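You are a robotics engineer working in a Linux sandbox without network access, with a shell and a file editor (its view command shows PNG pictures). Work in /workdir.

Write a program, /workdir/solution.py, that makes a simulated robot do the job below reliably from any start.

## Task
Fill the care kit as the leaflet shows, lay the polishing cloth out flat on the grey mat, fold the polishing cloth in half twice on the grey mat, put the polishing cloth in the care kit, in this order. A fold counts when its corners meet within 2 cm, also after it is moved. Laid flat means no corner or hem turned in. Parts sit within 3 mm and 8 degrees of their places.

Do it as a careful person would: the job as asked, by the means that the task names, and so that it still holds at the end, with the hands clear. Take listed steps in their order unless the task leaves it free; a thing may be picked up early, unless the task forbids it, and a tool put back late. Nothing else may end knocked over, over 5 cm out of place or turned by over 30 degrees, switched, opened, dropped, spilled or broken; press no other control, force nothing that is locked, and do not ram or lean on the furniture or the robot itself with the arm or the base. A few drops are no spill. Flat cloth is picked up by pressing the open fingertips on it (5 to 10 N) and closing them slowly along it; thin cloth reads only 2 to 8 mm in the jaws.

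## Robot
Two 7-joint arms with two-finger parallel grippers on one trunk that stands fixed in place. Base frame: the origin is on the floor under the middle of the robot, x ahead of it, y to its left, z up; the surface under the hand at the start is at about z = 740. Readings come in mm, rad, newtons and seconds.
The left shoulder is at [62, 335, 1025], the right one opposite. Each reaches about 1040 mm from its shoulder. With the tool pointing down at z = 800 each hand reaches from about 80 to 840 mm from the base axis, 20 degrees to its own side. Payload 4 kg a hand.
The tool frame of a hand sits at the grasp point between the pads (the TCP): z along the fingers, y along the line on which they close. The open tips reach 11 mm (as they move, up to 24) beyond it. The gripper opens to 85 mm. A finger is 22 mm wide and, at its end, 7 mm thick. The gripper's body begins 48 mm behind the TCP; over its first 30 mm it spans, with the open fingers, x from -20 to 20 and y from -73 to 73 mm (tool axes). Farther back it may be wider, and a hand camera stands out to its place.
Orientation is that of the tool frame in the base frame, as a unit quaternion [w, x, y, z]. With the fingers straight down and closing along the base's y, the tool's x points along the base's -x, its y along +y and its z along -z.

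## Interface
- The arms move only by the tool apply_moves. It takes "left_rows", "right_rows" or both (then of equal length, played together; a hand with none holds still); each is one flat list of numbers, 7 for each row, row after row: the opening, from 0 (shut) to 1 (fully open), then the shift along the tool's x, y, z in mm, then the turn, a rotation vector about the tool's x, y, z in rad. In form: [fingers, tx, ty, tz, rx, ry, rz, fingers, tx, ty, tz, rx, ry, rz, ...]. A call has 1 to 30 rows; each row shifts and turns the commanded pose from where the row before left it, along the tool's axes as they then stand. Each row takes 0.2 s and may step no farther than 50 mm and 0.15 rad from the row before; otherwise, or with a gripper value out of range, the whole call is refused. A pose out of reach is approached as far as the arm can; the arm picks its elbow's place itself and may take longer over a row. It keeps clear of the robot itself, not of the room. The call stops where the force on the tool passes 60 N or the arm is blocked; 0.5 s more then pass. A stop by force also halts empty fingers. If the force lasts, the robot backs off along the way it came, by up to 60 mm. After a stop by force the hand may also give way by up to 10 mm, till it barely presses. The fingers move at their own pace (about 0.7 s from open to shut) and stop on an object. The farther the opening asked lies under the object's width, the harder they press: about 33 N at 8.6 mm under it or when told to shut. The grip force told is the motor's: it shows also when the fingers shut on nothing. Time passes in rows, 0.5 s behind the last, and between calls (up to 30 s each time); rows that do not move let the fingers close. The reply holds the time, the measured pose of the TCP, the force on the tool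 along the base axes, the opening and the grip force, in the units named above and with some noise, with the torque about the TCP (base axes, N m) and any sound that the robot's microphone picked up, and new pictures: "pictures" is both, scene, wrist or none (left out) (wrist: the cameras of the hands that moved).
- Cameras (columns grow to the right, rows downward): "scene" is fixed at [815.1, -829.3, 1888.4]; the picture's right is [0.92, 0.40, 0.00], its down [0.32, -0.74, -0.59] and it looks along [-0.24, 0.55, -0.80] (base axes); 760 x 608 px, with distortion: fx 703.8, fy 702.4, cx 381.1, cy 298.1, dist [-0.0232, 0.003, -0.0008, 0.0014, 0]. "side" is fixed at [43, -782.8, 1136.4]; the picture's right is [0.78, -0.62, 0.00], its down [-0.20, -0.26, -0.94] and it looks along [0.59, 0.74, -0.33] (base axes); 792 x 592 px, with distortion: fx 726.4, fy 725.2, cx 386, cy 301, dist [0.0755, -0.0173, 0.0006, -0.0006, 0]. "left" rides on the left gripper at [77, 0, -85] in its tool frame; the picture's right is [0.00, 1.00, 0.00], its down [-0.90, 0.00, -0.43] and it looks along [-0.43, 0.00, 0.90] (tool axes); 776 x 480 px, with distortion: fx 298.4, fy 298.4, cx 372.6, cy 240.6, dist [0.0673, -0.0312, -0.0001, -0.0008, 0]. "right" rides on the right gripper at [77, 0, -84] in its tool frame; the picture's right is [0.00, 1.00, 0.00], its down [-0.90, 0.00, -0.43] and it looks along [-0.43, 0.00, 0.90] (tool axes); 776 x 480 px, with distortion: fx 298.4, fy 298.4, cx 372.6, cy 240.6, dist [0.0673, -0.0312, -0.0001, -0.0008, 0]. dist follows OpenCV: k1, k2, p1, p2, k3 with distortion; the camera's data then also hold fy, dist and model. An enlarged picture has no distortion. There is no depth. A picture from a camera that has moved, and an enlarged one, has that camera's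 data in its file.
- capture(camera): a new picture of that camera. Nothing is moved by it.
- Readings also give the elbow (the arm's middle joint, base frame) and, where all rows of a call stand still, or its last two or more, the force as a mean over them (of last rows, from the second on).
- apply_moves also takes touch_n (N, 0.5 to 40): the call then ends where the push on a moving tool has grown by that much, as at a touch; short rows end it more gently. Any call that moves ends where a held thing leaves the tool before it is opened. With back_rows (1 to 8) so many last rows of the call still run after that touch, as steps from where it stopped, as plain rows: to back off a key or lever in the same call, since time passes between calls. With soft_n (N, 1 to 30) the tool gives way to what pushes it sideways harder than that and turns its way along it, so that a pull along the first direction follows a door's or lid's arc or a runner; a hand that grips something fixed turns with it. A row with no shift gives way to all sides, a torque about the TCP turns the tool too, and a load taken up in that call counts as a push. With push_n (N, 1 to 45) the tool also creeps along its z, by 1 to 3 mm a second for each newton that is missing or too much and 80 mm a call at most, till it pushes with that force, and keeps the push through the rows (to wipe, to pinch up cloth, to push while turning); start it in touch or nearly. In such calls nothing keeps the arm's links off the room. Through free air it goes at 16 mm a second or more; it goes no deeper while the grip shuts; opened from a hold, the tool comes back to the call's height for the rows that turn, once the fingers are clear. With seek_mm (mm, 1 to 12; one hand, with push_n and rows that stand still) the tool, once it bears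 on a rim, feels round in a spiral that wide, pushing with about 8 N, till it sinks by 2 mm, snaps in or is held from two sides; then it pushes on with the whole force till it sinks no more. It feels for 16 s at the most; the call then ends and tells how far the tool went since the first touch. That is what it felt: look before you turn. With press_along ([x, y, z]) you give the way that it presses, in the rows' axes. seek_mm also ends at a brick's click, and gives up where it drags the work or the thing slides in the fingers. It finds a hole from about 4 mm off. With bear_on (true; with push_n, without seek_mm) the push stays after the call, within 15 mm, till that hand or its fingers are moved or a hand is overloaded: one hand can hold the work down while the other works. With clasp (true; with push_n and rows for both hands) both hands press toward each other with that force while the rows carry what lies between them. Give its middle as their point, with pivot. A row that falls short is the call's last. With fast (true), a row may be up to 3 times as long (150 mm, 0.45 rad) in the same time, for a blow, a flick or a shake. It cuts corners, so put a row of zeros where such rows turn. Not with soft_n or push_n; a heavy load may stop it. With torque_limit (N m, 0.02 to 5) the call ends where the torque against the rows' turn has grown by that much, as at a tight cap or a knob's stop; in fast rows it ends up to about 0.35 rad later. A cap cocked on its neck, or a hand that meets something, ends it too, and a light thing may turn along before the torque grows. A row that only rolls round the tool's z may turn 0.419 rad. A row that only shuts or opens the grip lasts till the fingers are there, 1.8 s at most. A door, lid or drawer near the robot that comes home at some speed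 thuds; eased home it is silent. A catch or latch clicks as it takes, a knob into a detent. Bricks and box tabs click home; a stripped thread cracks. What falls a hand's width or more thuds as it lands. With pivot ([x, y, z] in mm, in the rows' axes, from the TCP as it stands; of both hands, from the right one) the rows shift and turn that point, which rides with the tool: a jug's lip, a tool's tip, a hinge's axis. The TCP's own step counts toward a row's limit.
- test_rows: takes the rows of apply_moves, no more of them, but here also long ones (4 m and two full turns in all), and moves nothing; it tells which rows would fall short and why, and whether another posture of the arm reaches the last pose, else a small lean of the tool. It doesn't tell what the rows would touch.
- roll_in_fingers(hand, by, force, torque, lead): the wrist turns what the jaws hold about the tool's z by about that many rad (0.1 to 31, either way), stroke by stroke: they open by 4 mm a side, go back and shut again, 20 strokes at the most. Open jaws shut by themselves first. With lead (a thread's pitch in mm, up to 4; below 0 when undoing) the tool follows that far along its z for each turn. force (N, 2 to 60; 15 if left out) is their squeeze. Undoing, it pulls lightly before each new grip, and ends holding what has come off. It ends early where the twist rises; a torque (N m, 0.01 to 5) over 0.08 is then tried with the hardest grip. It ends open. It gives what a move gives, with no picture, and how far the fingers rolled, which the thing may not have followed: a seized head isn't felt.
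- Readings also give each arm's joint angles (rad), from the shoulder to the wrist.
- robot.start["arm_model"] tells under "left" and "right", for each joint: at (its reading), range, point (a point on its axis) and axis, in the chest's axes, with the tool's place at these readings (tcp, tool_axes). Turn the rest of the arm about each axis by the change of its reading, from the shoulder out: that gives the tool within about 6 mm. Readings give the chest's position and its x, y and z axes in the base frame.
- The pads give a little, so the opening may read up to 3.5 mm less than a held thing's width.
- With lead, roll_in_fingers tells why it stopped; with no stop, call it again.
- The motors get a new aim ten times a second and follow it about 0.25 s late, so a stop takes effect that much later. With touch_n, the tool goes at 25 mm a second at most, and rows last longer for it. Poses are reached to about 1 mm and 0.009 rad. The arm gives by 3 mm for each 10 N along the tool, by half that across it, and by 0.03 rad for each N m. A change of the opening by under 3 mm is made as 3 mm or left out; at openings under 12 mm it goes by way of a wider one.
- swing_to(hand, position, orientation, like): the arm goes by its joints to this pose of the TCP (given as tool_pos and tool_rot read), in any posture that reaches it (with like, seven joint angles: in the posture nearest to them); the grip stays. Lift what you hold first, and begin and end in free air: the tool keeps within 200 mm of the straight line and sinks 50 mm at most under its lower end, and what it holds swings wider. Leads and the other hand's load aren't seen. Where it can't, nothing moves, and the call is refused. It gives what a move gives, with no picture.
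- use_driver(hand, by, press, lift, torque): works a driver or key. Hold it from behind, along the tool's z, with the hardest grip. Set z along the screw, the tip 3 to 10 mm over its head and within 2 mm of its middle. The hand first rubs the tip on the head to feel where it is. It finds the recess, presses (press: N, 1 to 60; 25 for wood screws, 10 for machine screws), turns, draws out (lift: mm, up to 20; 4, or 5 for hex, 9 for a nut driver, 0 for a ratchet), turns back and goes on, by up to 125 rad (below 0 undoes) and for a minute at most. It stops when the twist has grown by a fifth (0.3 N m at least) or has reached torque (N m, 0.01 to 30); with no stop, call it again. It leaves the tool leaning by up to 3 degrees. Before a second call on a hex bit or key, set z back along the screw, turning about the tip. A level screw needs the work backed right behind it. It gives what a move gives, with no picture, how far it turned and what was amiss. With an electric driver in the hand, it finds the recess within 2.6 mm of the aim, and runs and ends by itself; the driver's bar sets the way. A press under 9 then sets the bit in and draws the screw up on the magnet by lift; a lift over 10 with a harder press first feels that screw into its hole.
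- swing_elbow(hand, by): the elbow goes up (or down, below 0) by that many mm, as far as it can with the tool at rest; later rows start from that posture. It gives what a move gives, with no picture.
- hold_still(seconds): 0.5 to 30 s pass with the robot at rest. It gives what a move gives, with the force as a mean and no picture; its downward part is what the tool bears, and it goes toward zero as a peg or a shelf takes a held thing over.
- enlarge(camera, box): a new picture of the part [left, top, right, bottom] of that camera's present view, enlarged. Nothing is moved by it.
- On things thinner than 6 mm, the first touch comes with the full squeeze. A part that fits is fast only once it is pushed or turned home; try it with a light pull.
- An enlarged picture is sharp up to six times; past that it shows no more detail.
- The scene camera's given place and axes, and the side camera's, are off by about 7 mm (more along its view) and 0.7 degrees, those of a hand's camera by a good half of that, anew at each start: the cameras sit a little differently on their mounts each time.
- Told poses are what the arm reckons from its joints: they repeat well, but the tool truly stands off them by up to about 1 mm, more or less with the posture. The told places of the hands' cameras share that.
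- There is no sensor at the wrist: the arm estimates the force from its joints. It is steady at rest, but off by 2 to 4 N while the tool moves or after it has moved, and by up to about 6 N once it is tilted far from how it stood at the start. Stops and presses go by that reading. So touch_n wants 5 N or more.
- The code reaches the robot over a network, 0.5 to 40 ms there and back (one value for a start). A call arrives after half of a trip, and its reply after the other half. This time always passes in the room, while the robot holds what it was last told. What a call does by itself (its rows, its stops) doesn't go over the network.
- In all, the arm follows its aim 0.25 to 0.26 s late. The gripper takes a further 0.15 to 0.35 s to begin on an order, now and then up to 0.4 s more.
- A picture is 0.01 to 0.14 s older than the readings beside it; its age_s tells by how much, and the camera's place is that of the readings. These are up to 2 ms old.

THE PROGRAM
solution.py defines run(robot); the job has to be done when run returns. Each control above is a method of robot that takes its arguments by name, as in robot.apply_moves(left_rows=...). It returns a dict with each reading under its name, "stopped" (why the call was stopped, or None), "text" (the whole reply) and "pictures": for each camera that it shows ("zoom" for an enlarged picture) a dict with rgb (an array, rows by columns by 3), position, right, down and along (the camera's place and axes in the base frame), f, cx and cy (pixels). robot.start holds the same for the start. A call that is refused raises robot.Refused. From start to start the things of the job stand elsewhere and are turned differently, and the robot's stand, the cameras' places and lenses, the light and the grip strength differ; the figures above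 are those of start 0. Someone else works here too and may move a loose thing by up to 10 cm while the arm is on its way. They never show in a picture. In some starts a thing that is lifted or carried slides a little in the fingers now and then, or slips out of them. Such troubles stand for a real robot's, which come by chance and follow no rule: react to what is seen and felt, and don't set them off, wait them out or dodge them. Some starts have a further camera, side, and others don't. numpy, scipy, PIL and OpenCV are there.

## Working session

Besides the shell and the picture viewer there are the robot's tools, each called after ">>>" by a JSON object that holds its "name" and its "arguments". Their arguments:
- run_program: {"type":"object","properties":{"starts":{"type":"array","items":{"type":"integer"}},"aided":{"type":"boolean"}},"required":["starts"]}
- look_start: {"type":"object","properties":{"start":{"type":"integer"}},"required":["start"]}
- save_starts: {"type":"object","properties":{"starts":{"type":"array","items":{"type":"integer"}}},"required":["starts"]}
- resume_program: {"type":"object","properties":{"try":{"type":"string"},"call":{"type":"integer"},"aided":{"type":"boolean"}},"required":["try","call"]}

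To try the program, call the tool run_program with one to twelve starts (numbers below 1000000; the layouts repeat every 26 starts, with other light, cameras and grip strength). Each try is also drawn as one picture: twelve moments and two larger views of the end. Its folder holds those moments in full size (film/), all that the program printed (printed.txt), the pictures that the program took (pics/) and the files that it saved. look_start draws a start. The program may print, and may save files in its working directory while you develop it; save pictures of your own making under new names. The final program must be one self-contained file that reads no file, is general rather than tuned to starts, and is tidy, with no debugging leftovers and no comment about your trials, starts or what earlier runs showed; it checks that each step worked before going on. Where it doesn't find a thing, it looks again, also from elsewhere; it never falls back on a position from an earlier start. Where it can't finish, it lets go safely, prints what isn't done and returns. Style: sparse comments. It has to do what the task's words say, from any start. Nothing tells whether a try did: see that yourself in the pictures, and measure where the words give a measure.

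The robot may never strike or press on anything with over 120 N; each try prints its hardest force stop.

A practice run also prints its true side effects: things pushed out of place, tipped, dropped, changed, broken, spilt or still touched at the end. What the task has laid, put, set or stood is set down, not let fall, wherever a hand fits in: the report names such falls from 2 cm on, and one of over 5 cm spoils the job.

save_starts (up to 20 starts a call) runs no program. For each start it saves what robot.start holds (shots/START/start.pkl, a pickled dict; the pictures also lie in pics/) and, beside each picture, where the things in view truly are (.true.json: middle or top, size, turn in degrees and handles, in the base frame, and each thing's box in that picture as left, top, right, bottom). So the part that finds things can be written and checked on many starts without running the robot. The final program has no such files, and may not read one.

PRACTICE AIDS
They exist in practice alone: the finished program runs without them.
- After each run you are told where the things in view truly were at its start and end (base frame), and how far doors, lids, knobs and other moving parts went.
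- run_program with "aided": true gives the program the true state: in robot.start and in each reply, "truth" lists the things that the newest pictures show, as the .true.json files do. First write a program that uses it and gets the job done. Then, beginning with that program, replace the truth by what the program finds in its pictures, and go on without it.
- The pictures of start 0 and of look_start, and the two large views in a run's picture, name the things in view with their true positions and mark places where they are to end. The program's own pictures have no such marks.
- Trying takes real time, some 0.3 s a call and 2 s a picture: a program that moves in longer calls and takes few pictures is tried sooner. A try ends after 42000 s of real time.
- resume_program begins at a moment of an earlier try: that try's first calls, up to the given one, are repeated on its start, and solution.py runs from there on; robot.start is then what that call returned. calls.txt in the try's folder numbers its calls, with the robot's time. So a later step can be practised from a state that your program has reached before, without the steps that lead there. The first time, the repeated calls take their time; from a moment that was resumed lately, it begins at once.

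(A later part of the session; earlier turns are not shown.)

>>> {"name": "run_program", "arguments": {"starts": [650,651,652,653,654,655,656,657,658,659,660,661], "aided": true}}

```text
start 650: the program crashed; ended at 136 s after 39 calls; force stops 0; side effects: none; picture: runs/091_start650/film.png
truly, at the start (base frame, mm): link tube middle [605.0, 358.0, 769.0], turned -48.0 degrees; cleaner bottle middle [671.0, 206.0, 776.0], turned 177.0 degrees; polish tin middle [589.0, 259.0, 754.0], turned 154.0 degrees; black loupe middle [766.0, 289.0, 757.0], turned -10.0 degrees; polishing cloth middle [627.0, -71.0, 748.0], its own corners [[506.0, -50.0, 741.0], [457.0, -130.0, 749.0], [724.0, -157.0, 741.0], [728.0, 84.0, 742.0]], 44% lying open; grey mat top [615.0, -60.0, 740.0], turned -90.0 degrees; care kit top [557.0, -382.0, 745.0], turned -90.0 degrees; care kit middle [595.0, -382.0, 753.0], turned -90.0 degrees; care kit leaflet middle [884.0, -69.0, 873.0], turned -89.0 degrees
truly, at the end (base frame, mm): link tube middle [605.0, 358.0, 769.0], turned -48.0 degrees; cleaner bottle middle [671.0, 206.0, 776.0], turned 177.0 degrees; polish tin middle [589.0, 259.0, 754.0], turned 154.0 degrees; black loupe middle [766.0, 289.0, 757.0], turned -10.0 degrees; polishing cloth middle [569.0, -16.0, 744.0], its own corners [[506.0, 66.0, 741.0], [516.0, 62.0, 741.0], [499.0, 44.0, 741.0], [512.0, 58.0, 741.0]], 26% lying open; grey mat top [615.0, -60.0, 740.0], turned -90.0 degrees; care kit top [557.0, -382.0, 745.0], turned -90.0 degrees; care kit middle [595.0, -382.0, 753.0], turned -90.0 degrees; care kit leaflet middle [884.0, -69.0, 873.0], turned -89.0 degrees
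Traceback (most recent call last):
  File "solution.py", line 1687, in run
    raise Enough("experiment only, not the whole job")
<run_path>.Enough: experiment only, not the whole job

start 651: the program crashed; ended at 132 s after 39 calls; force stops 0; side effects: none; picture: runs/091_start651/film.png
truly, at the start (base frame, mm): link tube middle [663.0, 289.0, 769.0], turned 45.0 degrees; cleaner bottle middle [741.0, 306.0, 776.0], turned 0.0 degrees; polish tin middle [769.0, 427.0, 754.0], turned 79.0 degrees; black loupe middle [667.0, 229.0, 757.0], turned 131.0 degrees; polishing cloth middle [710.0, -27.0, 748.0], its own corners [[600.0, 24.0, 741.0], [531.0, -37.0, 748.0], [783.0, -134.0, 741.0], [853.0, 94.0, 741.0]], 44% lying open; grey mat top [715.0, -10.0, 740.0], turned -90.0 degrees; care kit top [657.0, -332.0, 745.0], turned -90.0 degrees; care kit middle [695.0, -332.0, 753.0], turned -90.0 degrees
truly, at the end (base frame, mm): link tube middle [663.0, 289.0, 769.0], turned 45.0 degrees; cleaner bottle middle [741.0, 306.0, 776.0], turned 0.0 degrees; polish tin middle [769.0, 427.0, 754.0], turned 79.0 degrees; black loupe middle [667.0, 229.0, 757.0], turned 131.0 degrees; polishing cloth middle [591.0, 50.0, 749.0], its own corners [[533.0, 123.0, 743.0], [536.0, 126.0, 741.0], [514.0, 113.0, 746.0], [555.0, 133.0, 747.0]], 22% lying open; grey mat top [715.0, -10.0, 740.0], turned -90.0 degrees; care kit top [657.0, -332.0, 745.0], turned -90.0 degrees; care kit middle [695.0, -332.0, 753.0], turned -90.0 degrees
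Traceback (most recent call last):
  File "solution.py", line 1687, in run
    raise Enough("experiment only, not the whole job")
<run_path>.Enough: experiment only, not the whole job

start 652: the program crashed; ended at 47 s after 11 calls; force stops 0; side effects: ck cloth is still touched; picture: runs/091_start652/film.png
truly, at the start (base frame, mm): link tube middle [605.0, 343.0, 769.0], turned -121.0 degrees; cleaner bottle middle [523.0, 251.0, 776.0], turned -161.0 degrees; polish tin middle [660.0, 263.0, 754.0], turned 72.0 degrees; black loupe middle [743.0, 316.0, 757.0], turned -96.0 degrees; polishing cloth middle [665.0, 26.0, 748.0], its own corners [[545.0, 4.0, 741.0], [524.0, -85.0, 748.0], [785.0, -22.0, 741.0], [710.0, 206.0, 742.0]], 44% lying open; grey mat top [665.0, -10.0, 740.0], turned -90.0 degrees; care kit top [607.0, -332.0, 745.0], turned -90.0 degrees; care kit middle [645.0, -332.0, 753.0], turned -90.0 degrees
truly, at the end (base frame, mm): link tube middle [605.0, 343.0, 769.0], turned -121.0 degrees; cleaner bottle middle [523.0, 251.0, 776.0], turned -161.0 degrees; polish tin middle [660.0, 263.0, 754.0], turned 72.0 degrees; black loupe middle [743.0, 316.0, 757.0], turned -96.0 degrees; polishing cloth middle [587.0, -24.0, 795.0], its own corners [[546.0, 4.0, 741.0], [519.0, -93.0, 741.0], [592.0, -77.0, 909.0], [560.0, 62.0, 743.0]], 20% lying open; grey mat top [665.0, -10.0, 740.0], turned -90.0 degrees; care kit top [607.0, -332.0, 745.0], turned -90.0 degrees; care kit middle [645.0, -332.0, 753.0], turned -90.0 degrees; care kit leaflet middle [973.0, 25.0, 873.0], turned -78.0 degrees
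Traceback (most recent call last):
  File "solution.py", line 1687, in run
    raise Enough("experiment only, not the whole job")
<run_path>.Enough: experiment only, not the whole job

start 653: the program crashed; ended at 151 s after 41 calls; force stops 0; side effects: none; picture: runs/091_start653/film.png
truly, at the start (base frame, mm): link tube middle [771.0, 270.0, 769.0], turned -60.0 degrees; cleaner bottle middle [721.0, 241.0, 776.0], turned 149.0 degrees; polish tin middle [671.0, 306.0, 754.0], turned 82.0 degrees; black loupe middle [607.0, 369.0, 757.0], turned 38.0 degrees; polishing cloth middle [703.0, 17.0, 748.0], its own corners [[582.0, 40.0, 741.0], [531.0, -36.0, 749.0], [797.0, -73.0, 741.0], [809.0, 169.0, 742.0]], 44% lying open; grey mat top [715.0, -10.0, 740.0], turned -90.0 degrees; care kit top [657.0, -332.0, 745.0], turned -90.0 degrees
truly, at the end (base frame, mm): link tube middle [771.0, 270.0, 769.0], turned -60.0 degrees; cleaner bottle middle [721.0, 241.0, 776.0], turned 149.0 degrees; polish tin middle [671.0, 306.0, 754.0], turned 82.0 degrees; black loupe middle [607.0, 369.0, 757.0], turned 38.0 degrees; polishing cloth middle [629.0, 61.0, 744.0], its own corners [[575.0, 149.0, 743.0], [580.0, 145.0, 741.0], [556.0, 124.0, 743.0], [579.0, 143.0, 741.0]], 26% lying open; grey mat top [715.0, -10.0, 740.0], turned -90.0 degrees; care kit top [657.0, -332.0, 745.0], turned -90.0 degrees; care kit middle [695.0, -332.0, 753.0], turned -90.0 degrees; care kit leaflet middle [972.0, 6.0, 873.0], turned -92.0 degrees
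Traceback (most recent call last):
  File "solution.py", line 1687, in run
    raise Enough("experiment only, not the whole job")
<run_path>.Enough: experiment only, not the whole job

start 654: the program crashed; ended at 146 s after 45 calls; force stops 0; side effects: none; picture: runs/091_start654/film.png
truly, at the start (base frame, mm): link tube middle [554.0, 398.0, 769.0], turned 162.0 degrees; cleaner bottle middle [542.0, 258.0, 776.0], turned -160.0 degrees; polish tin middle [718.0, 300.0, 754.0], turned -124.0 degrees; black loupe middle [609.0, 278.0, 757.0], turned -77.0 degrees; polishing cloth middle [602.0, 53.0, 748.0], its own corners [[488.0, 96.0, 741.0], [424.0, 30.0, 749.0], [683.0, -49.0, 741.0], [736.0, 184.0, 742.0]], 45% lying open; grey mat top [615.0, 40.0, 740.0], turned -90.0 degrees; care kit top [557.0, -282.0, 745.0], turned -90.0 degrees; care kit middle [595.0, -282.0, 753.0], turned -90.0 degrees
truly, at the end (base frame, mm): link tube middle [554.0, 398.0, 769.0], turned 162.0 degrees; cleaner bottle middle [542.0, 258.0, 776.0], turned -160.0 degrees; polish tin middle [718.0, 300.0, 754.0], turned -124.0 degrees; black loupe middle [609.0, 278.0, 757.0], turned -77.0 degrees; polishing cloth middle [532.0, 77.0, 745.0], its own corners [[470.0, 163.0, 741.0], [476.0, 159.0, 741.0], [458.0, 137.0, 741.0], [492.0, 165.0, 741.0]], 26% lying open; grey mat top [615.0, 40.0, 740.0], turned -90.0 degrees; care kit top [557.0, -282.0, 745.0], turned -90.0 degrees; care kit middle [595.0, -282.0, 753.0], turned -90.0 degrees
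Traceback (most recent call last):
  File "solution.py", line 1687, in run
    raise Enough("experiment only, not the whole job")
<run_path>.Enough: experiment only, not the whole job

start 655: the program crashed; ended at 132 s after 39 calls; force stops 0; side effects: none; picture: runs/091_start655/film.png
truly, at the start (base frame, mm): link tube middle [484.0, 324.0, 769.0], turned -56.0 degrees; cleaner bottle middle [427.0, 252.0, 776.0], turned -24.0 degrees; polish tin middle [663.0, 262.0, 754.0], turned -157.0 degrees; black loupe middle [620.0, 413.0, 757.0], turned 21.0 degrees; polishing cloth middle [605.0, 37.0, 748.0], its own corners [[484.0, 49.0, 741.0], [439.0, -30.0, 748.0], [709.0, -43.0, 741.0], [699.0, 198.0, 742.0]], 44% lying open; grey mat top [615.0, 40.0, 740.0], turned -90.0 degrees; care kit top [557.0, -282.0, 745.0], turned -90.0 degrees; care kit middle [595.0, -282.0, 753.0], turned -90.0 degrees; care kit leaflet middle [895.0, -41.0, 873.0], turned -83.0 degrees
truly, at the end (base frame, mm): link tube middle [484.0, 324.0, 769.0], turned -56.0 degrees; cleaner bottle middle [427.0, 252.0, 776.0], turned -24.0 degrees; polish tin middle [663.0, 262.0, 754.0], turned -157.0 degrees; black loupe middle [620.0, 413.0, 757.0], turned 21.0 degrees; polishing cloth middle [564.0, 87.0, 744.0], its own corners [[501.0, 169.0, 742.0], [515.0, 164.0, 741.0], [492.0, 141.0, 741.0], [510.0, 165.0, 741.0]], 26% lying open; grey mat top [615.0, 40.0, 740.0], turned -90.0 degrees; care kit top [557.0, -282.0, 745.0], turned -90.0 degrees; care kit middle [595.0, -282.0, 753.0], turned -90.0 degrees; care kit leaflet middle [895.0, -41.0, 873.0], turned -83.0 degrees
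Traceback (most recent call last):
  File "solution.py", line 1687, in run
    raise Enough("experiment only, not the whole job")
<run_path>.Enough: experiment only, not the whole job

start 656: the program crashed; ended at 139 s after 38 calls; force stops 0; side effects: none; picture: runs/091_start656/film.png
truly, at the start (base frame, mm): link tube middle [772.0, 351.0, 769.0], turned 83.0 degrees; cleaner bottle middle [702.0, 399.0, 776.0], turned -2.0 degrees; polish tin middle [556.0, 254.0, 754.0], turned -10.0 degrees; black loupe middle [458.0, 287.0, 757.0], turned -9.0 degrees; polishing cloth middle [657.0, 15.0, 747.0], its own corners [[539.0, -15.0, 741.0], [522.0, -104.0, 745.0], [780.0, -25.0, 741.0], [693.0, 198.0, 741.0]], 44% lying open; grey mat top [615.0, -10.0, 740.0], turned -90.0 degrees; care kit top [557.0, -332.0, 745.0], turned -90.0 degrees; care kit middle [595.0, -332.0, 753.0], turned -90.0 degrees
truly, at the end (base frame, mm): link tube middle [772.0, 351.0, 769.0], turned 83.0 degrees; cleaner bottle middle [702.0, 399.0, 776.0], turned -2.0 degrees; polish tin middle [556.0, 254.0, 754.0], turned -10.0 degrees; black loupe middle [458.0, 287.0, 757.0], turned -9.0 degrees; polishing cloth middle [562.0, 37.0, 744.0], its own corners [[497.0, 123.0, 741.0], [507.0, 119.0, 741.0], [492.0, 93.0, 741.0], [512.0, 117.0, 741.0]], 26% lying open; grey mat top [615.0, -10.0, 740.0], turned -90.0 degrees; care kit top [557.0, -332.0, 745.0], turned -90.0 degrees; care kit middle [595.0, -332.0, 753.0], turned -90.0 degrees; care kit leaflet middle [911.0, -109.0, 873.0], turned -96.0 degrees
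Traceback (most recent call last):
  File "solution.py", line 1687, in run
    raise Enough("experiment only, not the whole job")
<run_path>.Enough: experiment only, not the whole job

start 657: the program crashed; ended at 143 s after 40 calls; force stops 0; side effects: none; picture: runs/091_start657/film.png
truly, at the start (base frame, mm): link tube middle [719.0, 203.0, 769.0], turned 174.0 degrees; cleaner bottle middle [400.0, 178.0, 776.0], turned 180.0 degrees; polish tin middle [541.0, 337.0, 754.0], turned -51.0 degrees; black loupe middle [557.0, 218.0, 757.0], turned 67.0 degrees; polishing cloth middle [546.0, -59.0, 748.0], its own corners [[426.0, -30.0, 741.0], [374.0, -103.0, 742.0], [635.0, -151.0, 741.0], [660.0, 88.0, 742.0]], 44% lying open; grey mat top [565.0, -60.0, 740.0], turned -90.0 degrees; care kit top [507.0, -382.0, 745.0], turned -90.0 degrees; care kit middle [545.0, -382.0, 753.0], turned -90.0 degrees; care kit leaflet middle [848.0, -254.0, 873.0], turned -87.0 degrees
truly, at the end (base frame, mm): link tube middle [719.0, 203.0, 769.0], turned 174.0 degrees; cleaner bottle middle [400.0, 178.0, 776.0], turned 180.0 degrees; polish tin middle [541.0, 337.0, 754.0], turned -51.0 degrees; black loupe middle [557.0, 218.0, 757.0], turned 67.0 degrees; polishing cloth middle [480.0, -28.0, 745.0], its own corners [[414.0, 55.0, 741.0], [420.0, 53.0, 741.0], [404.0, 33.0, 741.0], [434.0, 57.0, 742.0]], 26% lying open; grey mat top [565.0, -60.0, 740.0], turned -90.0 degrees; care kit top [507.0, -382.0, 745.0], turned -90.0 degrees; care kit middle [545.0, -382.0, 753.0], turned -90.0 degrees; care kit leaflet middle [848.0, -254.0, 873.0], turned -87.0 degrees
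Traceback (most recent call last):
  File "solution.py", line 1687, in run
    raise Enough("experiment only, not the whole job")
<run_path>.Enough: experiment only, not the whole job

start 658: the program crashed; ended at 139 s after 39 calls; force stops 0; side effects: none; picture: runs/091_start658/film.png
truly, at the start (base frame, mm): link tube middle [545.0, 432.0, 769.0], turned 167.0 degrees; cleaner bottle middle [523.0, 308.0, 776.0], turned 12.0 degrees; polish tin middle [677.0, 376.0, 754.0], turned -81.0 degrees; black loupe middle [703.0, 288.0, 757.0], turned 141.0 degrees; polishing cloth middle [634.0, 41.0, 747.0], its own corners [[513.0, 56.0, 741.0], [465.0, -18.0, 743.0], [734.0, -42.0, 741.0], [734.0, 198.0, 742.0]], 44% lying open; grey mat top [665.0, 40.0, 740.0], turned -90.0 degrees; care kit top [607.0, -282.0, 745.0], turned -90.0 degrees; care kit middle [645.0, -282.0, 753.0], turned -90.0 degrees
truly, at the end (base frame, mm): link tube middle [545.0, 432.0, 769.0], turned 167.0 degrees; cleaner bottle middle [523.0, 308.0, 776.0], turned 12.0 degrees; polish tin middle [677.0, 376.0, 754.0], turned -81.0 degrees; black loupe middle [703.0, 288.0, 757.0], turned 141.0 degrees; polishing cloth middle [621.0, 90.0, 744.0], its own corners [[557.0, 169.0, 744.0], [560.0, 164.0, 742.0], [544.0, 148.0, 742.0], [558.0, 163.0, 741.0]], 26% lying open; grey mat top [665.0, 40.0, 740.0], turned -90.0 degrees; care kit top [607.0, -282.0, 745.0], turned -90.0 degrees; care kit middle [645.0, -282.0, 753.0], turned -90.0 degrees; care kit leaflet middle [921.0, 1.0, 873.0], turned -92.0 degrees
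Traceback (most recent call last):
  File "solution.py", line 1687, in run
    raise Enough("experiment only, not the whole job")
<run_path>.Enough: experiment only, not the whole job

start 659: the program crashed; ended at 140 s after 38 calls; force stops 0; side effects: none; picture: runs/091_start659/film.png
truly, at the start (base frame, mm): link tube middle [697.0, 231.0, 769.0], turned 101.0 degrees; cleaner bottle middle [735.0, 301.0, 776.0], turned 152.0 degrees; polish tin middle [883.0, 173.0, 754.0], turned -104.0 degrees; black loupe middle [496.0, 199.0, 757.0], turned 95.0 degrees; polishing cloth middle [605.0, -24.0, 748.0], its own corners [[499.0, 38.0, 741.0], [426.0, -19.0, 748.0], [665.0, -140.0, 741.0], [757.0, 84.0, 742.0]], 44% lying open; grey mat top [615.0, -60.0, 740.0], turned -90.0 degrees; care kit top [557.0, -382.0, 745.0], turned -90.0 degrees; care kit middle [595.0, -382.0, 753.0], turned -90.0 degrees
truly, at the end (base frame, mm): link tube middle [697.0, 231.0, 769.0], turned 101.0 degrees; cleaner bottle middle [735.0, 301.0, 776.0], turned 152.0 degrees; polish tin middle [883.0, 173.0, 754.0], turned -104.0 degrees; black loupe middle [496.0, 199.0, 757.0], turned 95.0 degrees; polishing cloth middle [566.0, -20.0, 744.0], its own corners [[506.0, 64.0, 742.0], [512.0, 61.0, 742.0], [488.0, 31.0, 741.0], [511.0, 60.0, 741.0]], 26% lying open; grey mat top [615.0, -60.0, 740.0], turned -90.0 degrees; care kit top [557.0, -382.0, 745.0], turned -90.0 degrees; care kit middle [595.0, -382.0, 753.0], turned -90.0 degrees; care kit leaflet middle [912.0, -196.0, 873.0], turned -91.0 degrees
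Traceback (most recent call last):
  File "solution.py", line 1687, in run
    raise Enough("experiment only, not the whole job")
<run_path>.Enough: experiment only, not the whole job

start 660: the program crashed; ended at 135 s after 38 calls; force stops 0; side effects: none; picture: runs/091_start660/film.png
truly, at the start (base frame, mm): link tube middle [706.0, 179.0, 769.0], turned -83.0 degrees; cleaner bottle middle [610.0, 230.0, 776.0], turned 128.0 degrees; polish tin middle [886.0, 196.0, 754.0], turned 113.0 degrees; black loupe middle [714.0, 382.0, 757.0], turned 87.0 degrees; polishing cloth middle [628.0, -70.0, 748.0], its own corners [[512.0, -33.0, 741.0], [452.0, -104.0, 746.0], [713.0, -168.0, 741.0], [752.0, 68.0, 741.0]], 44% lying open; grey mat top [615.0, -60.0, 740.0], turned -90.0 degrees; care kit top [557.0, -382.0, 745.0], turned -90.0 degrees; care kit middle [595.0, -382.0, 753.0], turned -90.0 degrees
truly, at the end (base frame, mm): link tube middle [706.0, 179.0, 769.0], turned -83.0 degrees; cleaner bottle middle [610.0, 230.0, 776.0], turned 128.0 degrees; polish tin middle [886.0, 196.0, 754.0], turned 113.0 degrees; black loupe middle [714.0, 382.0, 757.0], turned 87.0 degrees; polishing cloth middle [518.0, 25.0, 745.0], its own corners [[464.0, 118.0, 741.0], [470.0, 113.0, 742.0], [461.0, 109.0, 741.0], [472.0, 112.0, 741.0]], 25% lying open; grey mat top [615.0, -60.0, 740.0], turned -90.0 degrees; care kit top [557.0, -382.0, 745.0], turned -90.0 degrees; care kit middle [595.0, -382.0, 753.0], turned -90.0 degrees
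Traceback (most recent call last):
  File "solution.py", line 1687, in run
    raise Enough("experiment only, not the whole job")
<run_path>.Enough: experiment only, not the whole job

start 661: the program crashed; ended at 119 s after 27 calls; force stops 0; side effects: none; picture: runs/091_start661/film.png
truly, at the start (base frame, mm): link tube middle [680.0, 305.0, 769.0], turned 121.0 degrees; cleaner bottle middle [550.0, 344.0, 776.0], turned -97.0 degrees; polish tin middle [574.0, 265.0, 754.0], turned -179.0 degrees; black loupe middle [710.0, 255.0, 757.0], turned -129.0 degrees; polishing cloth middle [709.0, 42.0, 748.0], its own corners [[589.0, 17.0, 741.0], [571.0, -70.0, 742.0], [826.0, -6.0, 741.0], [750.0, 224.0, 742.0]], 44% lying open; grey mat top [665.0, 40.0, 740.0], turned -90.0 degrees; care kit top [607.0, -282.0, 745.0], turned -90.0 degrees; care kit middle [645.0, -282.0, 753.0], turned -90.0 degrees
truly, at the end (base frame, mm): link tube middle [680.0, 305.0, 769.0], turned 121.0 degrees; cleaner bottle middle [550.0, 344.0, 776.0], turned -97.0 degrees; polish tin middle [574.0, 265.0, 754.0], turned -179.0 degrees; black loupe middle [710.0, 255.0, 757.0], turned -129.0 degrees; polishing cloth middle [640.0, 85.0, 742.0], its own corners [[519.0, 207.0, 742.0], [520.0, 204.0, 741.0], [803.0, 101.0, 741.0], [801.0, 102.0, 747.0]], 51% lying open; grey mat top [665.0, 40.0, 740.0], turned -90.0 degrees; care kit top [607.0, -282.0, 745.0], turned -90.0 degrees; care kit middle [645.0, -282.0, 753.0], turned -90.0 degrees
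Traceback (most recent call last):
  File "solution.py", line 1687, in run
    raise Enough("experiment only, not the whole job")
<run_path>.Enough: experiment only, not the whole job
```

```bash
cd /workdir; for d in runs/091_*; do echo "== ${d: -3} $(head -1 $d/log.txt)"; awk '/fold_once/{on=1} on' $d/log.txt | grep -v "^    <\|pinch\|fold_once\|fold_twice" | sed 's/tips=\[[^]]*\]//; s/ open=.*//' | cut -c1-150; done
```

```text
== 650 {'lays': 'CAB', 'give': 4, 'bias': 0}
  [26] see A=0.484 L=[300, 149, 302, 143]  T [[468, 108], [469, 105], [750, -2], [749, 2]]
    bare 0.00 l=5.2/6 r=2.0/37 B [750, -2, 741] S [-4, 8, 3] U [-238, 94, 3] [-238, 91, -1] U0-U1 [0, 3, 4]
    hungC l=2.8/36 r=2.0/37 B [451, 87, 753] S [5, 10, 7] U [7, 33, 265] [8, 30, 262] U0-U1 [-1, 3, 3]
    tailC l=2.8/37 r=2.0/37 B [455, 63, 741] S [32, 9, 0] U [183, 2, 115] [184, -1, 112] U0-U1 [-1, 3, 3]
    hungA l=2.8/36 r=2.0/37 B [418, 34, 752] S [2, 6, 8] U [9, 31, 267] [10, 28, 263] U0-U1 [-1, 3, 4]
    tailA l=2.8/37 r=2.0/37 B [494, 31, 743] S [11, 13, -2] U [144, 34, 113] [145, 31, 110] U0-U1 [-1, 3, 3]
    hungB l=2.8/36 r=2.0/37 B [419, 114, 752] S [3, 7, 8] U [9, 31, 267] [10, 28, 264] U0-U1 [-1, 3, 3]
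    tailB l=2.8/37 r=2.0/36 B [500, 44, 743] S [12, 14, -2] U [137, 21, 114] [138, 18, 111] U0-U1 [-1, 3, 3]
    tail [500.  62.  -1.] l=2.8/37 r=2.0/36 B [500, 44, 743] S [12, 14, -2] U [137, 21, 114] [138, 18, 111] U0-U1 [-1, 3, 3]
    down l=2.8/37 r=2.0/37 B [499, 44, 743] S [13, 14, -2] U [38, 17, 17] [39, 14, 14] U0-U1 [-1, 3, 3]
    open l=56.8/0 r=56.0/0 B [499, 44, 741] S [13, 14, 0] U [8, 22, 4] [15, 17, 0] U0-U1 [-7, 5, 4]
    ironed l=14.0/0 r=14.0/0 B [499, 44, 741] S [13, 14, 0] U [7, 22, 0] [17, 18, 0] U0-U1 [-10, 4, 0]
END Enough() 135.7
== 651 {'lays': 'ABC', 'give': -1, 'bias': 0}
  [26] see A=0.492 L=[302, 141, 303, 143]  T [[572, 163], [581, 166], [855, 49], [852, 51]]
    bare 0.00 l=2.3/27 r=4.4/3 B [855, 49, 741] S [-4, 4, 2] U [-242, 98, 0] [-242, 103, -1] U0-U1 [0, -5, 1]
    hungA l=2.3/28 r=2.3/28 B [493, 83, 743] S [8, 9, 10] U [6, 26, 273] [3, 27, 265] U0-U1 [3, -1, 8]
    tailA l=2.3/28 r=2.3/28 B [557, 86, 741] S [14, 10, 0] U [151, 24, 114] [149, 25, 105] U0-U1 [2, -1, 9]
    hungB l=2.3/28 r=2.3/28 B [497, 165, 744] S [6, 8, 11] U [1, 24, 274] [-2, 24, 266] U0-U1 [3, 0, 8]
    tailB l=2.3/28 r=2.3/28 B [572, 119, 742] S [13, 4, -1] U [136, -9, 113] [134, -8, 105] U0-U1 [2, -1, 8]
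    hungC l=2.3/28 r=2.3/28 B [526, 143, 744] S [7, 7, 11] U [2, 21, 274] [-1, 21, 266] U0-U1 [3, 0, 8]
    tailC l=2.3/28 r=2.3/28 B [519, 117, 751] S [35, 17, -7] U [189, -7, 104] [187, -6, 95] U0-U1 [2, -1, 9]
    tail [509. 124.   9.] l=2.3/28 r=2.3/28 B [519, 117, 751] S [35, 17, -7] U [189, -7, 104] [187, -6, 95] U0-U1 [2, -1, 9]
    down l=2.3/28 r=2.3/28 B [516, 113, 751] S [39, 20, -2] U [31, 11, 8] [28, 11, 0] U0-U1 [3, 0, 8]
    open l=56.1/0 r=56.1/0 B [517, 114, 751] S [38, 19, -2] U [15, 8, -2] [25, 12, -5] U0-U1 [-10, -4, 3]
    ironed l=14.1/0 r=14.5/0 B [514, 113, 746] S [41, 20, 1] U [19, 10, -3] [22, 13, -5] U0-U1 [-3, -3, 2]
END Enough() 132.1
== 652 {'lays': 'BCA', 'give': 4, 'bias': 0}
== 653 {'lays': 'CAB', 'give': -1, 'bias': 0}
  [28] see A=0.482 L=[299, 147, 300, 145]  T [[571, 158], [571, 157], [854, 53], [852, 52]]
    bare 0.00 l=4.9/2 r=3.1/3 B [854, 53, 741] S [-5, 4, 3] U [-243, 89, 2] [-242, 89, -1] U0-U1 [-1, 0, 3]
    hungC l=2.8/20 r=2.8/2 B [515, 178, 750] S [5, 10, 12] U [14, -10, 266] [14, -10, 263] U0-U1 [0, 0, 3]
    tailC l=2.8/20 r=1.8/20 B [524, 151, 742] S [24, 10, -1] U [184, -37, 111] [185, -38, 108] U0-U1 [-1, 1, 3]
    hungA l=2.8/20 r=1.8/20 B [490, 120, 749] S [7, 12, 12] U [9, -6, 268] [9, -6, 265] U0-U1 [0, 0, 3]
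    tailA l=2.8/20 r=1.0/20 B [560, 118, 741] S [14, 12, 0] U [148, -4, 113] [149, -4, 110] U0-U1 [-1, 0, 3]
    hungB l=2.8/20 r=1.0/20 B [494, 199, 749] S [5, 12, 14] U [5, -6, 269] [5, -6, 266] U0-U1 [0, 0, 3]
    tailB l=2.8/20 r=1.0/20 B [560, 123, 742] S [19, 20, -1] U [148, -10, 112] [149, -10, 109] U0-U1 [-1, 0, 3]
    tail [565. 148.  -9.] l=2.8/20 r=1.0/20 B [560, 123, 742] S [19, 20, -1] U [148, -10, 112] [149, -10, 109] U0-U1 [-1, 0, 3]
    down l=2.8/20 r=1.0/20 B [556, 124, 741] S [23, 19, 0] U [46, 18, 17] [46, 17, 14] U0-U1 [0, 1, 3]
    open l=56.7/0 r=56.3/0 B [556, 124, 743] S [23, 19, -2] U [26, 22, 2] [30, 20, -2] U0-U1 [-4, 2, 4]
    ironed l=13.6/0 r=14.3/0 B [556, 124, 743] S [23, 19, -2] U [19, 25, 0] [24, 21, -2] U0-U1 [-5, 4, 2]
END Enough() 150.6
== 654 {'lays': 'ABC', 'give': 4, 'bias': 5}
  [26] see A=0.491 L=[299, 149, 301, 154]  T [[465, 211], [475, 206], [753, 90], [748, 112]]
    bare 0.00 l=7.5/4 r=5.2/2 B [753, 90, 741] S [-6, 23, 3] U [-246, 107, 2] [-247, 103, 0] U0-U1 [1, 4, 2]
    bare 0.00 l=6.5/4 r=3.9/2 B [753, 90, 741] S [-6, 23, 3] U [-245, 107, 0] [-246, 103, 0] U0-U1 [1, 4, 0]
    bare 0.00 l=3.6/21 r=2.3/21 B [753, 90, 741] S [-6, 24, 3] U [-242, 105, 0] [-242, 102, 0] U0-U1 [0, 3, 0]
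    hungA l=2.9/21 r=2.3/21 B [425, 99, 740] S [8, 42, 17] U [5, 67, 275] [5, 65, 275] U0-U1 [0, 2, 0]
    tailA l=2.9/21 r=2.1/21 B [486, 120, 741] S [19, 29, 0] U [153, 46, 112] [154, 44, 112] U0-U1 [-1, 2, 0]
    hungB l=2.9/21 r=2.1/21 B [420, 182, 741] S [16, 39, 16] U [9, 64, 275] [10, 62, 275] U0-U1 [-1, 2, 0]
    tailB l=2.9/21 r=2.1/21 B [488, 128, 743] S [22, 30, -2] U [151, 38, 110] [151, 36, 110] U0-U1 [0, 2, 0]
    hungC l=2.9/21 r=2.1/20 B [460, 159, 740] S [3, 37, 18] U [0, 62, 276] [0, 59, 276] U0-U1 [0, 3, 0]
    tailC l=2.9/21 r=2.1/20 B [458, 136, 742] S [34, 29, -1] U [182, 30, 111] [182, 28, 111] U0-U1 [0, 2, 0]
    tail [462. 162.  -4.] l=2.9/21 r=2.1/20 B [458, 136, 742] S [34, 29, -1] U [182, 30, 111] [182, 28, 111] U0-U1 [0, 2, 0]
    down l=2.9/21 r=2.1/21 B [458, 136, 742] S [33, 29, -1] U [42, 24, 14] [42, 22, 14] U0-U1 [0, 2, 0]
    open l=55.6/0 r=56.7/0 B [458, 137, 741] S [34, 28, 0] U [12, 26, 0] [19, 22, 0] U0-U1 [-7, 4, 0]
    ironed l=13.5/0 r=13.5/0 B [458, 137, 741] S [34, 28, 0] U [12, 26, 0] [18, 22, 0] U0-U1 [-6, 4, 0]
END Enough() 145.7
== 655 {'lays': 'BCA', 'give': -1, 'bias': 5}
  [26] see A=0.485 L=[298, 148, 299, 153]  T [[467, 211], [473, 208], [754, 97], [749, 115]]
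    bare 0.00 l=2.8/33 r=4.8/5 B [751, 101, 741] S [-6, 19, 3] U [-245, 95, 1] [-245, 93, 0] U0-U1 [0, 2, 1]
    hungB l=2.8/33 r=4.8/4 B [433, 217, 750] S [7, 18, 12] U [-4, 26, 267] [-3, 24, 266] U0-U1 [-1, 2, 1]
    tailB l=2.8/33 r=4.5/3 B [500, 154, 741] S [16, 19, 0] U [139, 10, 113] [140, 8, 112] U0-U1 [-1, 2, 1]
    hungC l=2.8/32 r=4.5/4 B [458, 193, 750] S [1, 18, 12] U [1, 26, 267] [2, 24, 266] U0-U1 [-1, 2, 1]
    tailC l=2.8/33 r=4.5/4 B [468, 164, 742] S [41, 19, -1] U [172, 0, 112] [172, -2, 111] U0-U1 [0, 2, 1]
    hungA l=2.8/33 r=4.5/4 B [428, 140, 750] S [2, 16, 13] U [1, 24, 267] [2, 22, 266] U0-U1 [-1, 2, 1]
    tailA l=2.8/33 r=4.5/4 B [492, 141, 745] S [18, 23, -4] U [147, 23, 110] [148, 21, 109] U0-U1 [-1, 2, 1]
    tail [494. 171.  -5.] l=2.8/33 r=4.5/4 B [492, 141, 745] S [18, 23, -4] U [147, 23, 110] [148, 21, 109] U0-U1 [-1, 2, 1]
    down l=2.8/33 r=4.5/3 B [492, 140, 745] S [18, 24, -4] U [41, 25, 14] [41, 23, 12] U0-U1 [0, 2, 2]
    open l=56.8/0 r=56.0/0 B [492, 141, 741] S [18, 24, 0] U [11, 28, 3] [22, 24, 0] U0-U1 [-11, 4, 3]
    ironed l=14.3/0 r=13.7/0 B [492, 141, 741] S [18, 24, 0] U [9, 28, 1] [23, 23, 0] U0-U1 [-14, 5, 1]
END Enough() 131.7
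== 656 {'lays': 'CAB', 'give': 4, 'bias': 5}
  [25] see A=0.495 L=[298, 148, 302, 153]  T [[465, 160], [475, 155], [754, 42], [748, 64]]
    bare 0.00 l=4.0/6 r=2.4/30 B [754, 42, 741] S [-8, 25, 1] U [-244, 101, 0] [-244, 99, 1] U0-U1 [0, 2, -1]
    hungC l=3.2/3 r=2.4/29 B [459, 136, 742] S [5, 24, 18] U [0, 35, 275] [0, 33, 276] U0-U1 [0, 2, -1]
    tailC l=3.2/3 r=2.4/30 B [452, 124, 741] S [46, 12, 0] U [187, -9, 113] [187, -11, 115] U0-U1 [0, 2, -2]
    hungA l=3.2/4 r=2.4/31 B [430, 84, 742] S [2, 20, 17] U [-1, 32, 275] [0, 30, 276] U0-U1 [-1, 2, -1]
    tailA l=3.2/4 r=2.4/30 B [488, 82, 742] S [19, 23, -1] U [151, 34, 113] [151, 32, 114] U0-U1 [0, 2, -1]
    hungB l=3.2/4 r=2.4/30 B [432, 164, 743] S [-1, 21, 18] U [-3, 32, 275] [-3, 30, 276] U0-U1 [0, 2, -1]
    tailB l=3.2/3 r=2.4/30 B [492, 93, 742] S [22, 24, -1] U [147, 22, 114] [147, 20, 115] U0-U1 [0, 2, -1]
    tail [498. 124.  -8.] l=3.2/3 r=2.4/30 B [492, 93, 742] S [22, 24, -1] U [147, 22, 114] [147, 20, 115] U0-U1 [0, 2, -1]
    down l=3.2/4 r=2.4/30 B [492, 93, 742] S [21, 24, -1] U [43, 26, 17] [43, 24, 18] U0-U1 [0, 2, -1]
    open l=56.0/0 r=56.0/0 B [492, 93, 741] S [20, 24, 0] U [7, 31, 2] [13, 27, 1] U0-U1 [-6, 4, 1]
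    ironed l=13.6/0 r=13.6/0 B [492, 93, 741] S [20, 24, 0] U [5, 30, 0] [15, 26, 0] U0-U1 [-10, 4, 0]
END Enough() 139.4
== 657 {'lays': 'ABC', 'give': -1, 'bias': 5}
  [27] see A=0.477 L=[295, 145, 299, 152]  T [[403, 90], [411, 87], [705, 17], [698, 36]]
    bare 0.00 l=5.6/8 r=4.0/5 B [705, 17, 741] S [-13, 27, 1] U [-261, 62, 0] [-260, 63, 8] U0-U1 [-1, -1, -8]
    hungA l=2.4/40 r=2.0/41 B [382, 3, 742] S [4, 31, 13] U [-3, 60, 275] [-2, 59, 279] U0-U1 [-1, 1, -4]
    tailA l=2.4/41 r=2.0/40 B [438, 11, 741] S [16, 26, 1] U [151, 53, 115] [151, 52, 119] U0-U1 [0, 1, -4]
    hungB l=2.4/41 r=2.0/41 B [378, 86, 741] S [3, 28, 15] U [1, 57, 276] [2, 56, 280] U0-U1 [-1, 1, -4]
    tailB l=2.4/41 r=2.0/41 B [443, 26, 742] S [16, 23, 0] U [146, 38, 113] [145, 37, 117] U0-U1 [1, 1, -4]
    hungC l=2.4/41 r=2.0/41 B [399, 63, 742] S [11, 27, 15] U [10, 55, 276] [11, 54, 280] U0-U1 [-1, 1, -4]
    tailC l=2.4/41 r=2.0/41 B [404, 34, 743] S [30, 23, -1] U [185, 29, 112] [185, 28, 116] U0-U1 [0, 1, -4]
    tail [404.  54.   5.] l=2.4/41 r=2.0/41 B [404, 34, 743] S [30, 23, -1] U [185, 29, 112] [185, 28, 116] U0-U1 [0, 1, -4]
    down l=2.4/40 r=2.0/41 B [403, 33, 743] S [31, 24, -1] U [39, 24, 16] [40, 23, 20] U0-U1 [-1, 1, -4]
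    open l=56.0/0 r=56.4/0 B [404, 33, 741] S [30, 24, 1] U [10, 21, 0] [16, 20, 0] U0-U1 [-6, 1, 0]
    ironed l=13.6/0 r=14.0/0 B [404, 33, 741] S [30, 24, 1] U [10, 22, 0] [16, 20, 0] U0-U1 [-6, 2, 0]
END Enough() 143.2
== 658 {'lays': 'BCA', 'give': 4, 'bias': 5}
  [26] see A=0.487 L=[298, 150, 303, 144]  T [[519, 209], [517, 207], [801, 103], [800, 103]]
    bare 0.00 l=5.6/5 r=1.9/21 B [801, 103, 741] S [-3, 2, 3] U [-239, 91, 3] [-239, 89, 1] U0-U1 [0, 2, 2]
    hungB l=3.1/21 r=1.9/22 B [474, 238, 750] S [2, 12, 11] U [4, 8, 268] [4, 6, 266] U0-U1 [0, 2, 2]
    tailB l=3.1/22 r=1.9/22 B [549, 158, 743] S [16, 18, -2] U [138, 8, 114] [139, 5, 112] U0-U1 [-1, 3, 2]
    hungC l=3.1/22 r=1.9/22 B [499, 219, 751] S [4, 11, 11] U [9, 2, 267] [9, -1, 265] U0-U1 [0, 3, 2]
    tailC l=3.1/22 r=1.9/22 B [512, 187, 743] S [18, 10, -2] U [176, -22, 113] [176, -24, 111] U0-U1 [0, 2, 2]
    hungA l=3.1/22 r=1.9/22 B [471, 167, 751] S [6, 11, 12] U [8, -1, 268] [8, -4, 266] U0-U1 [0, 3, 2]
    tailA l=3.1/22 r=1.9/22 B [547, 149, 744] S [13, 14, -3] U [140, 17, 113] [141, 15, 111] U0-U1 [-1, 2, 2]
    tail [545. 166.   1.] l=3.1/22 r=1.9/22 B [547, 149, 744] S [13, 14, -3] U [140, 17, 113] [141, 15, 111] U0-U1 [-1, 2, 2]
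    down l=3.1/21 r=1.9/22 B [544, 148, 744] S [14, 15, -3] U [41, 18, 16] [42, 16, 14] U0-U1 [-1, 2, 2]
    open l=56.4/0 r=56.1/0 B [544, 148, 741] S [14, 15, 0] U [15, 20, 3] [18, 16, 1] U0-U1 [-3, 4, 2]
    ironed l=13.9/0 r=13.6/0 B [544, 148, 742] S [14, 15, -1] U [13, 21, 2] [16, 16, 0] U0-U1 [-3, 5, 2]
END Enough() 139.4
== 659 {'lays': 'CAB', 'give': -1, 'bias': 5}
  [25] see A=0.488 L=[297, 149, 300, 152]  T [[466, 108], [473, 104], [754, -6], [749, 12]]
    bare 0.00 l=4.4/5 r=2.1/33 B [751, -3, 741] S [-6, 19, 2] U [-247, 96, 1] [-248, 93, 0] U0-U1 [1, 3, 1]
    hungC l=2.5/34 r=2.1/34 B [471, 56, 741] S [-5, 39, 12] U [-13, 63, 275] [-13, 60, 274] U0-U1 [0, 3, 1]
    tailC l=2.5/34 r=2.1/34 B [465, 46, 740] S [3, 26, 1] U [173, 18, 114] [173, 15, 113] U0-U1 [0, 3, 1]
    hungA l=2.5/34 r=2.1/34 B [431, 7, 741] S [-4, 35, 13] U [-3, 57, 275] [-3, 54, 274] U0-U1 [0, 3, 1]
    tailA l=2.5/34 r=2.1/33 B [484, 16, 741] S [20, 29, 1] U [154, 48, 113] [154, 45, 112] U0-U1 [0, 3, 1]
    hungB l=2.5/34 r=2.1/33 B [407, 87, 741] S [18, 35, 13] U [21, 57, 276] [21, 54, 275] U0-U1 [0, 3, 1]
    tailB l=2.5/33 r=2.1/34 B [488, 30, 741] S [23, 30, 1] U [149, 34, 114] [150, 31, 113] U0-U1 [-1, 3, 1]
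    tail [495.  66.  -6.] l=2.5/33 r=2.1/34 B [488, 30, 741] S [23, 30, 1] U [149, 34, 114] [150, 31, 113] U0-U1 [-1, 3, 1]
    down l=2.5/34 r=2.1/34 B [488, 30, 741] S [23, 30, 2] U [45, 32, 17] [45, 29, 16] U0-U1 [0, 3, 1]
    open l=56.0/0 r=56.0/0 B [488, 31, 741] S [23, 29, 0] U [19, 33, 2] [24, 30, 1] U0-U1 [-5, 3, 1]
    ironed l=13.7/0 r=14.1/0 B [488, 31, 741] S [23, 29, 0] U [18, 33, 1] [24, 30, 1] U0-U1 [-6, 3, 0]
END Enough() 139.8
== 660 {'lays': 'ABC', 'give': 4, 'bias': 0}
  [25] see A=0.487 L=[299, 149, 300, 144]  T [[467, 108], [467, 106], [752, 5], [749, 3]]
    bare 0.00 l=4.9/4 r=4.5/4 B [752, 5, 741] S [-5, 2, 4] U [-242, 87, 2] [-242, 86, 0] U0-U1 [0, 1, 2]
    hungA l=2.8/37 r=1.8/37 B [424, 74, 750] S [4, 6, 9] U [2, -8, 267] [2, -10, 266] U0-U1 [0, 2, 1]
    tailA l=2.8/36 r=1.8/37 B [494, 66, 741] S [9, 6, 0] U [142, 0, 115] [143, -2, 113] U0-U1 [-1, 2, 2]
    hungB l=2.8/37 r=1.8/37 B [426, 159, 751] S [2, 3, 9] U [0, -14, 267] [0, -15, 265] U0-U1 [0, 1, 2]
    tailB l=2.8/37 r=1.8/37 B [500, 83, 741] S [10, 6, 0] U [136, -18, 114] [136, -19, 113] U0-U1 [0, 1, 1]
    hungC l=2.8/37 r=1.8/37 B [454, 132, 750] S [3, 6, 9] U [2, -12, 268] [2, -13, 266] U0-U1 [0, 1, 2]
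    tailC l=2.8/37 r=1.8/37 B [464, 109, 741] S [9, 3, 0] U [172, -44, 115] [173, -45, 113] U0-U1 [-1, 1, 2]
    tail [457. 117.  -5.] l=2.8/37 r=1.8/37 B [464, 109, 741] S [9, 3, 0] U [172, -44, 115] [173, -45, 113] U0-U1 [-1, 1, 2]
    down l=2.8/36 r=1.8/36 B [461, 109, 741] S [11, 3, 0] U [33, 4, 19] [33, 2, 17] U0-U1 [0, 2, 2]
    open l=56.3/0 r=56.3/0 B [462, 109, 741] S [10, 3, 0] U [16, 7, 1] [20, 3, 1] U0-U1 [-4, 4, 0]
    ironed l=14.3/0 r=14.3/0 B [461, 109, 741] S [11, 3, 0] U [3, 9, 0] [9, 4, 1] U0-U1 [-6, 5, -1]
END Enough() 135.3
== 661 {'lays': 'BCA', 'give': -1, 'bias': 0}
  [27] see A=0.485 L=[301, 149, 301, 142]  T [[519, 207], [520, 204], [803, 101], [801, 102]]
END Trouble('too many attempts have failed') 118.9
```

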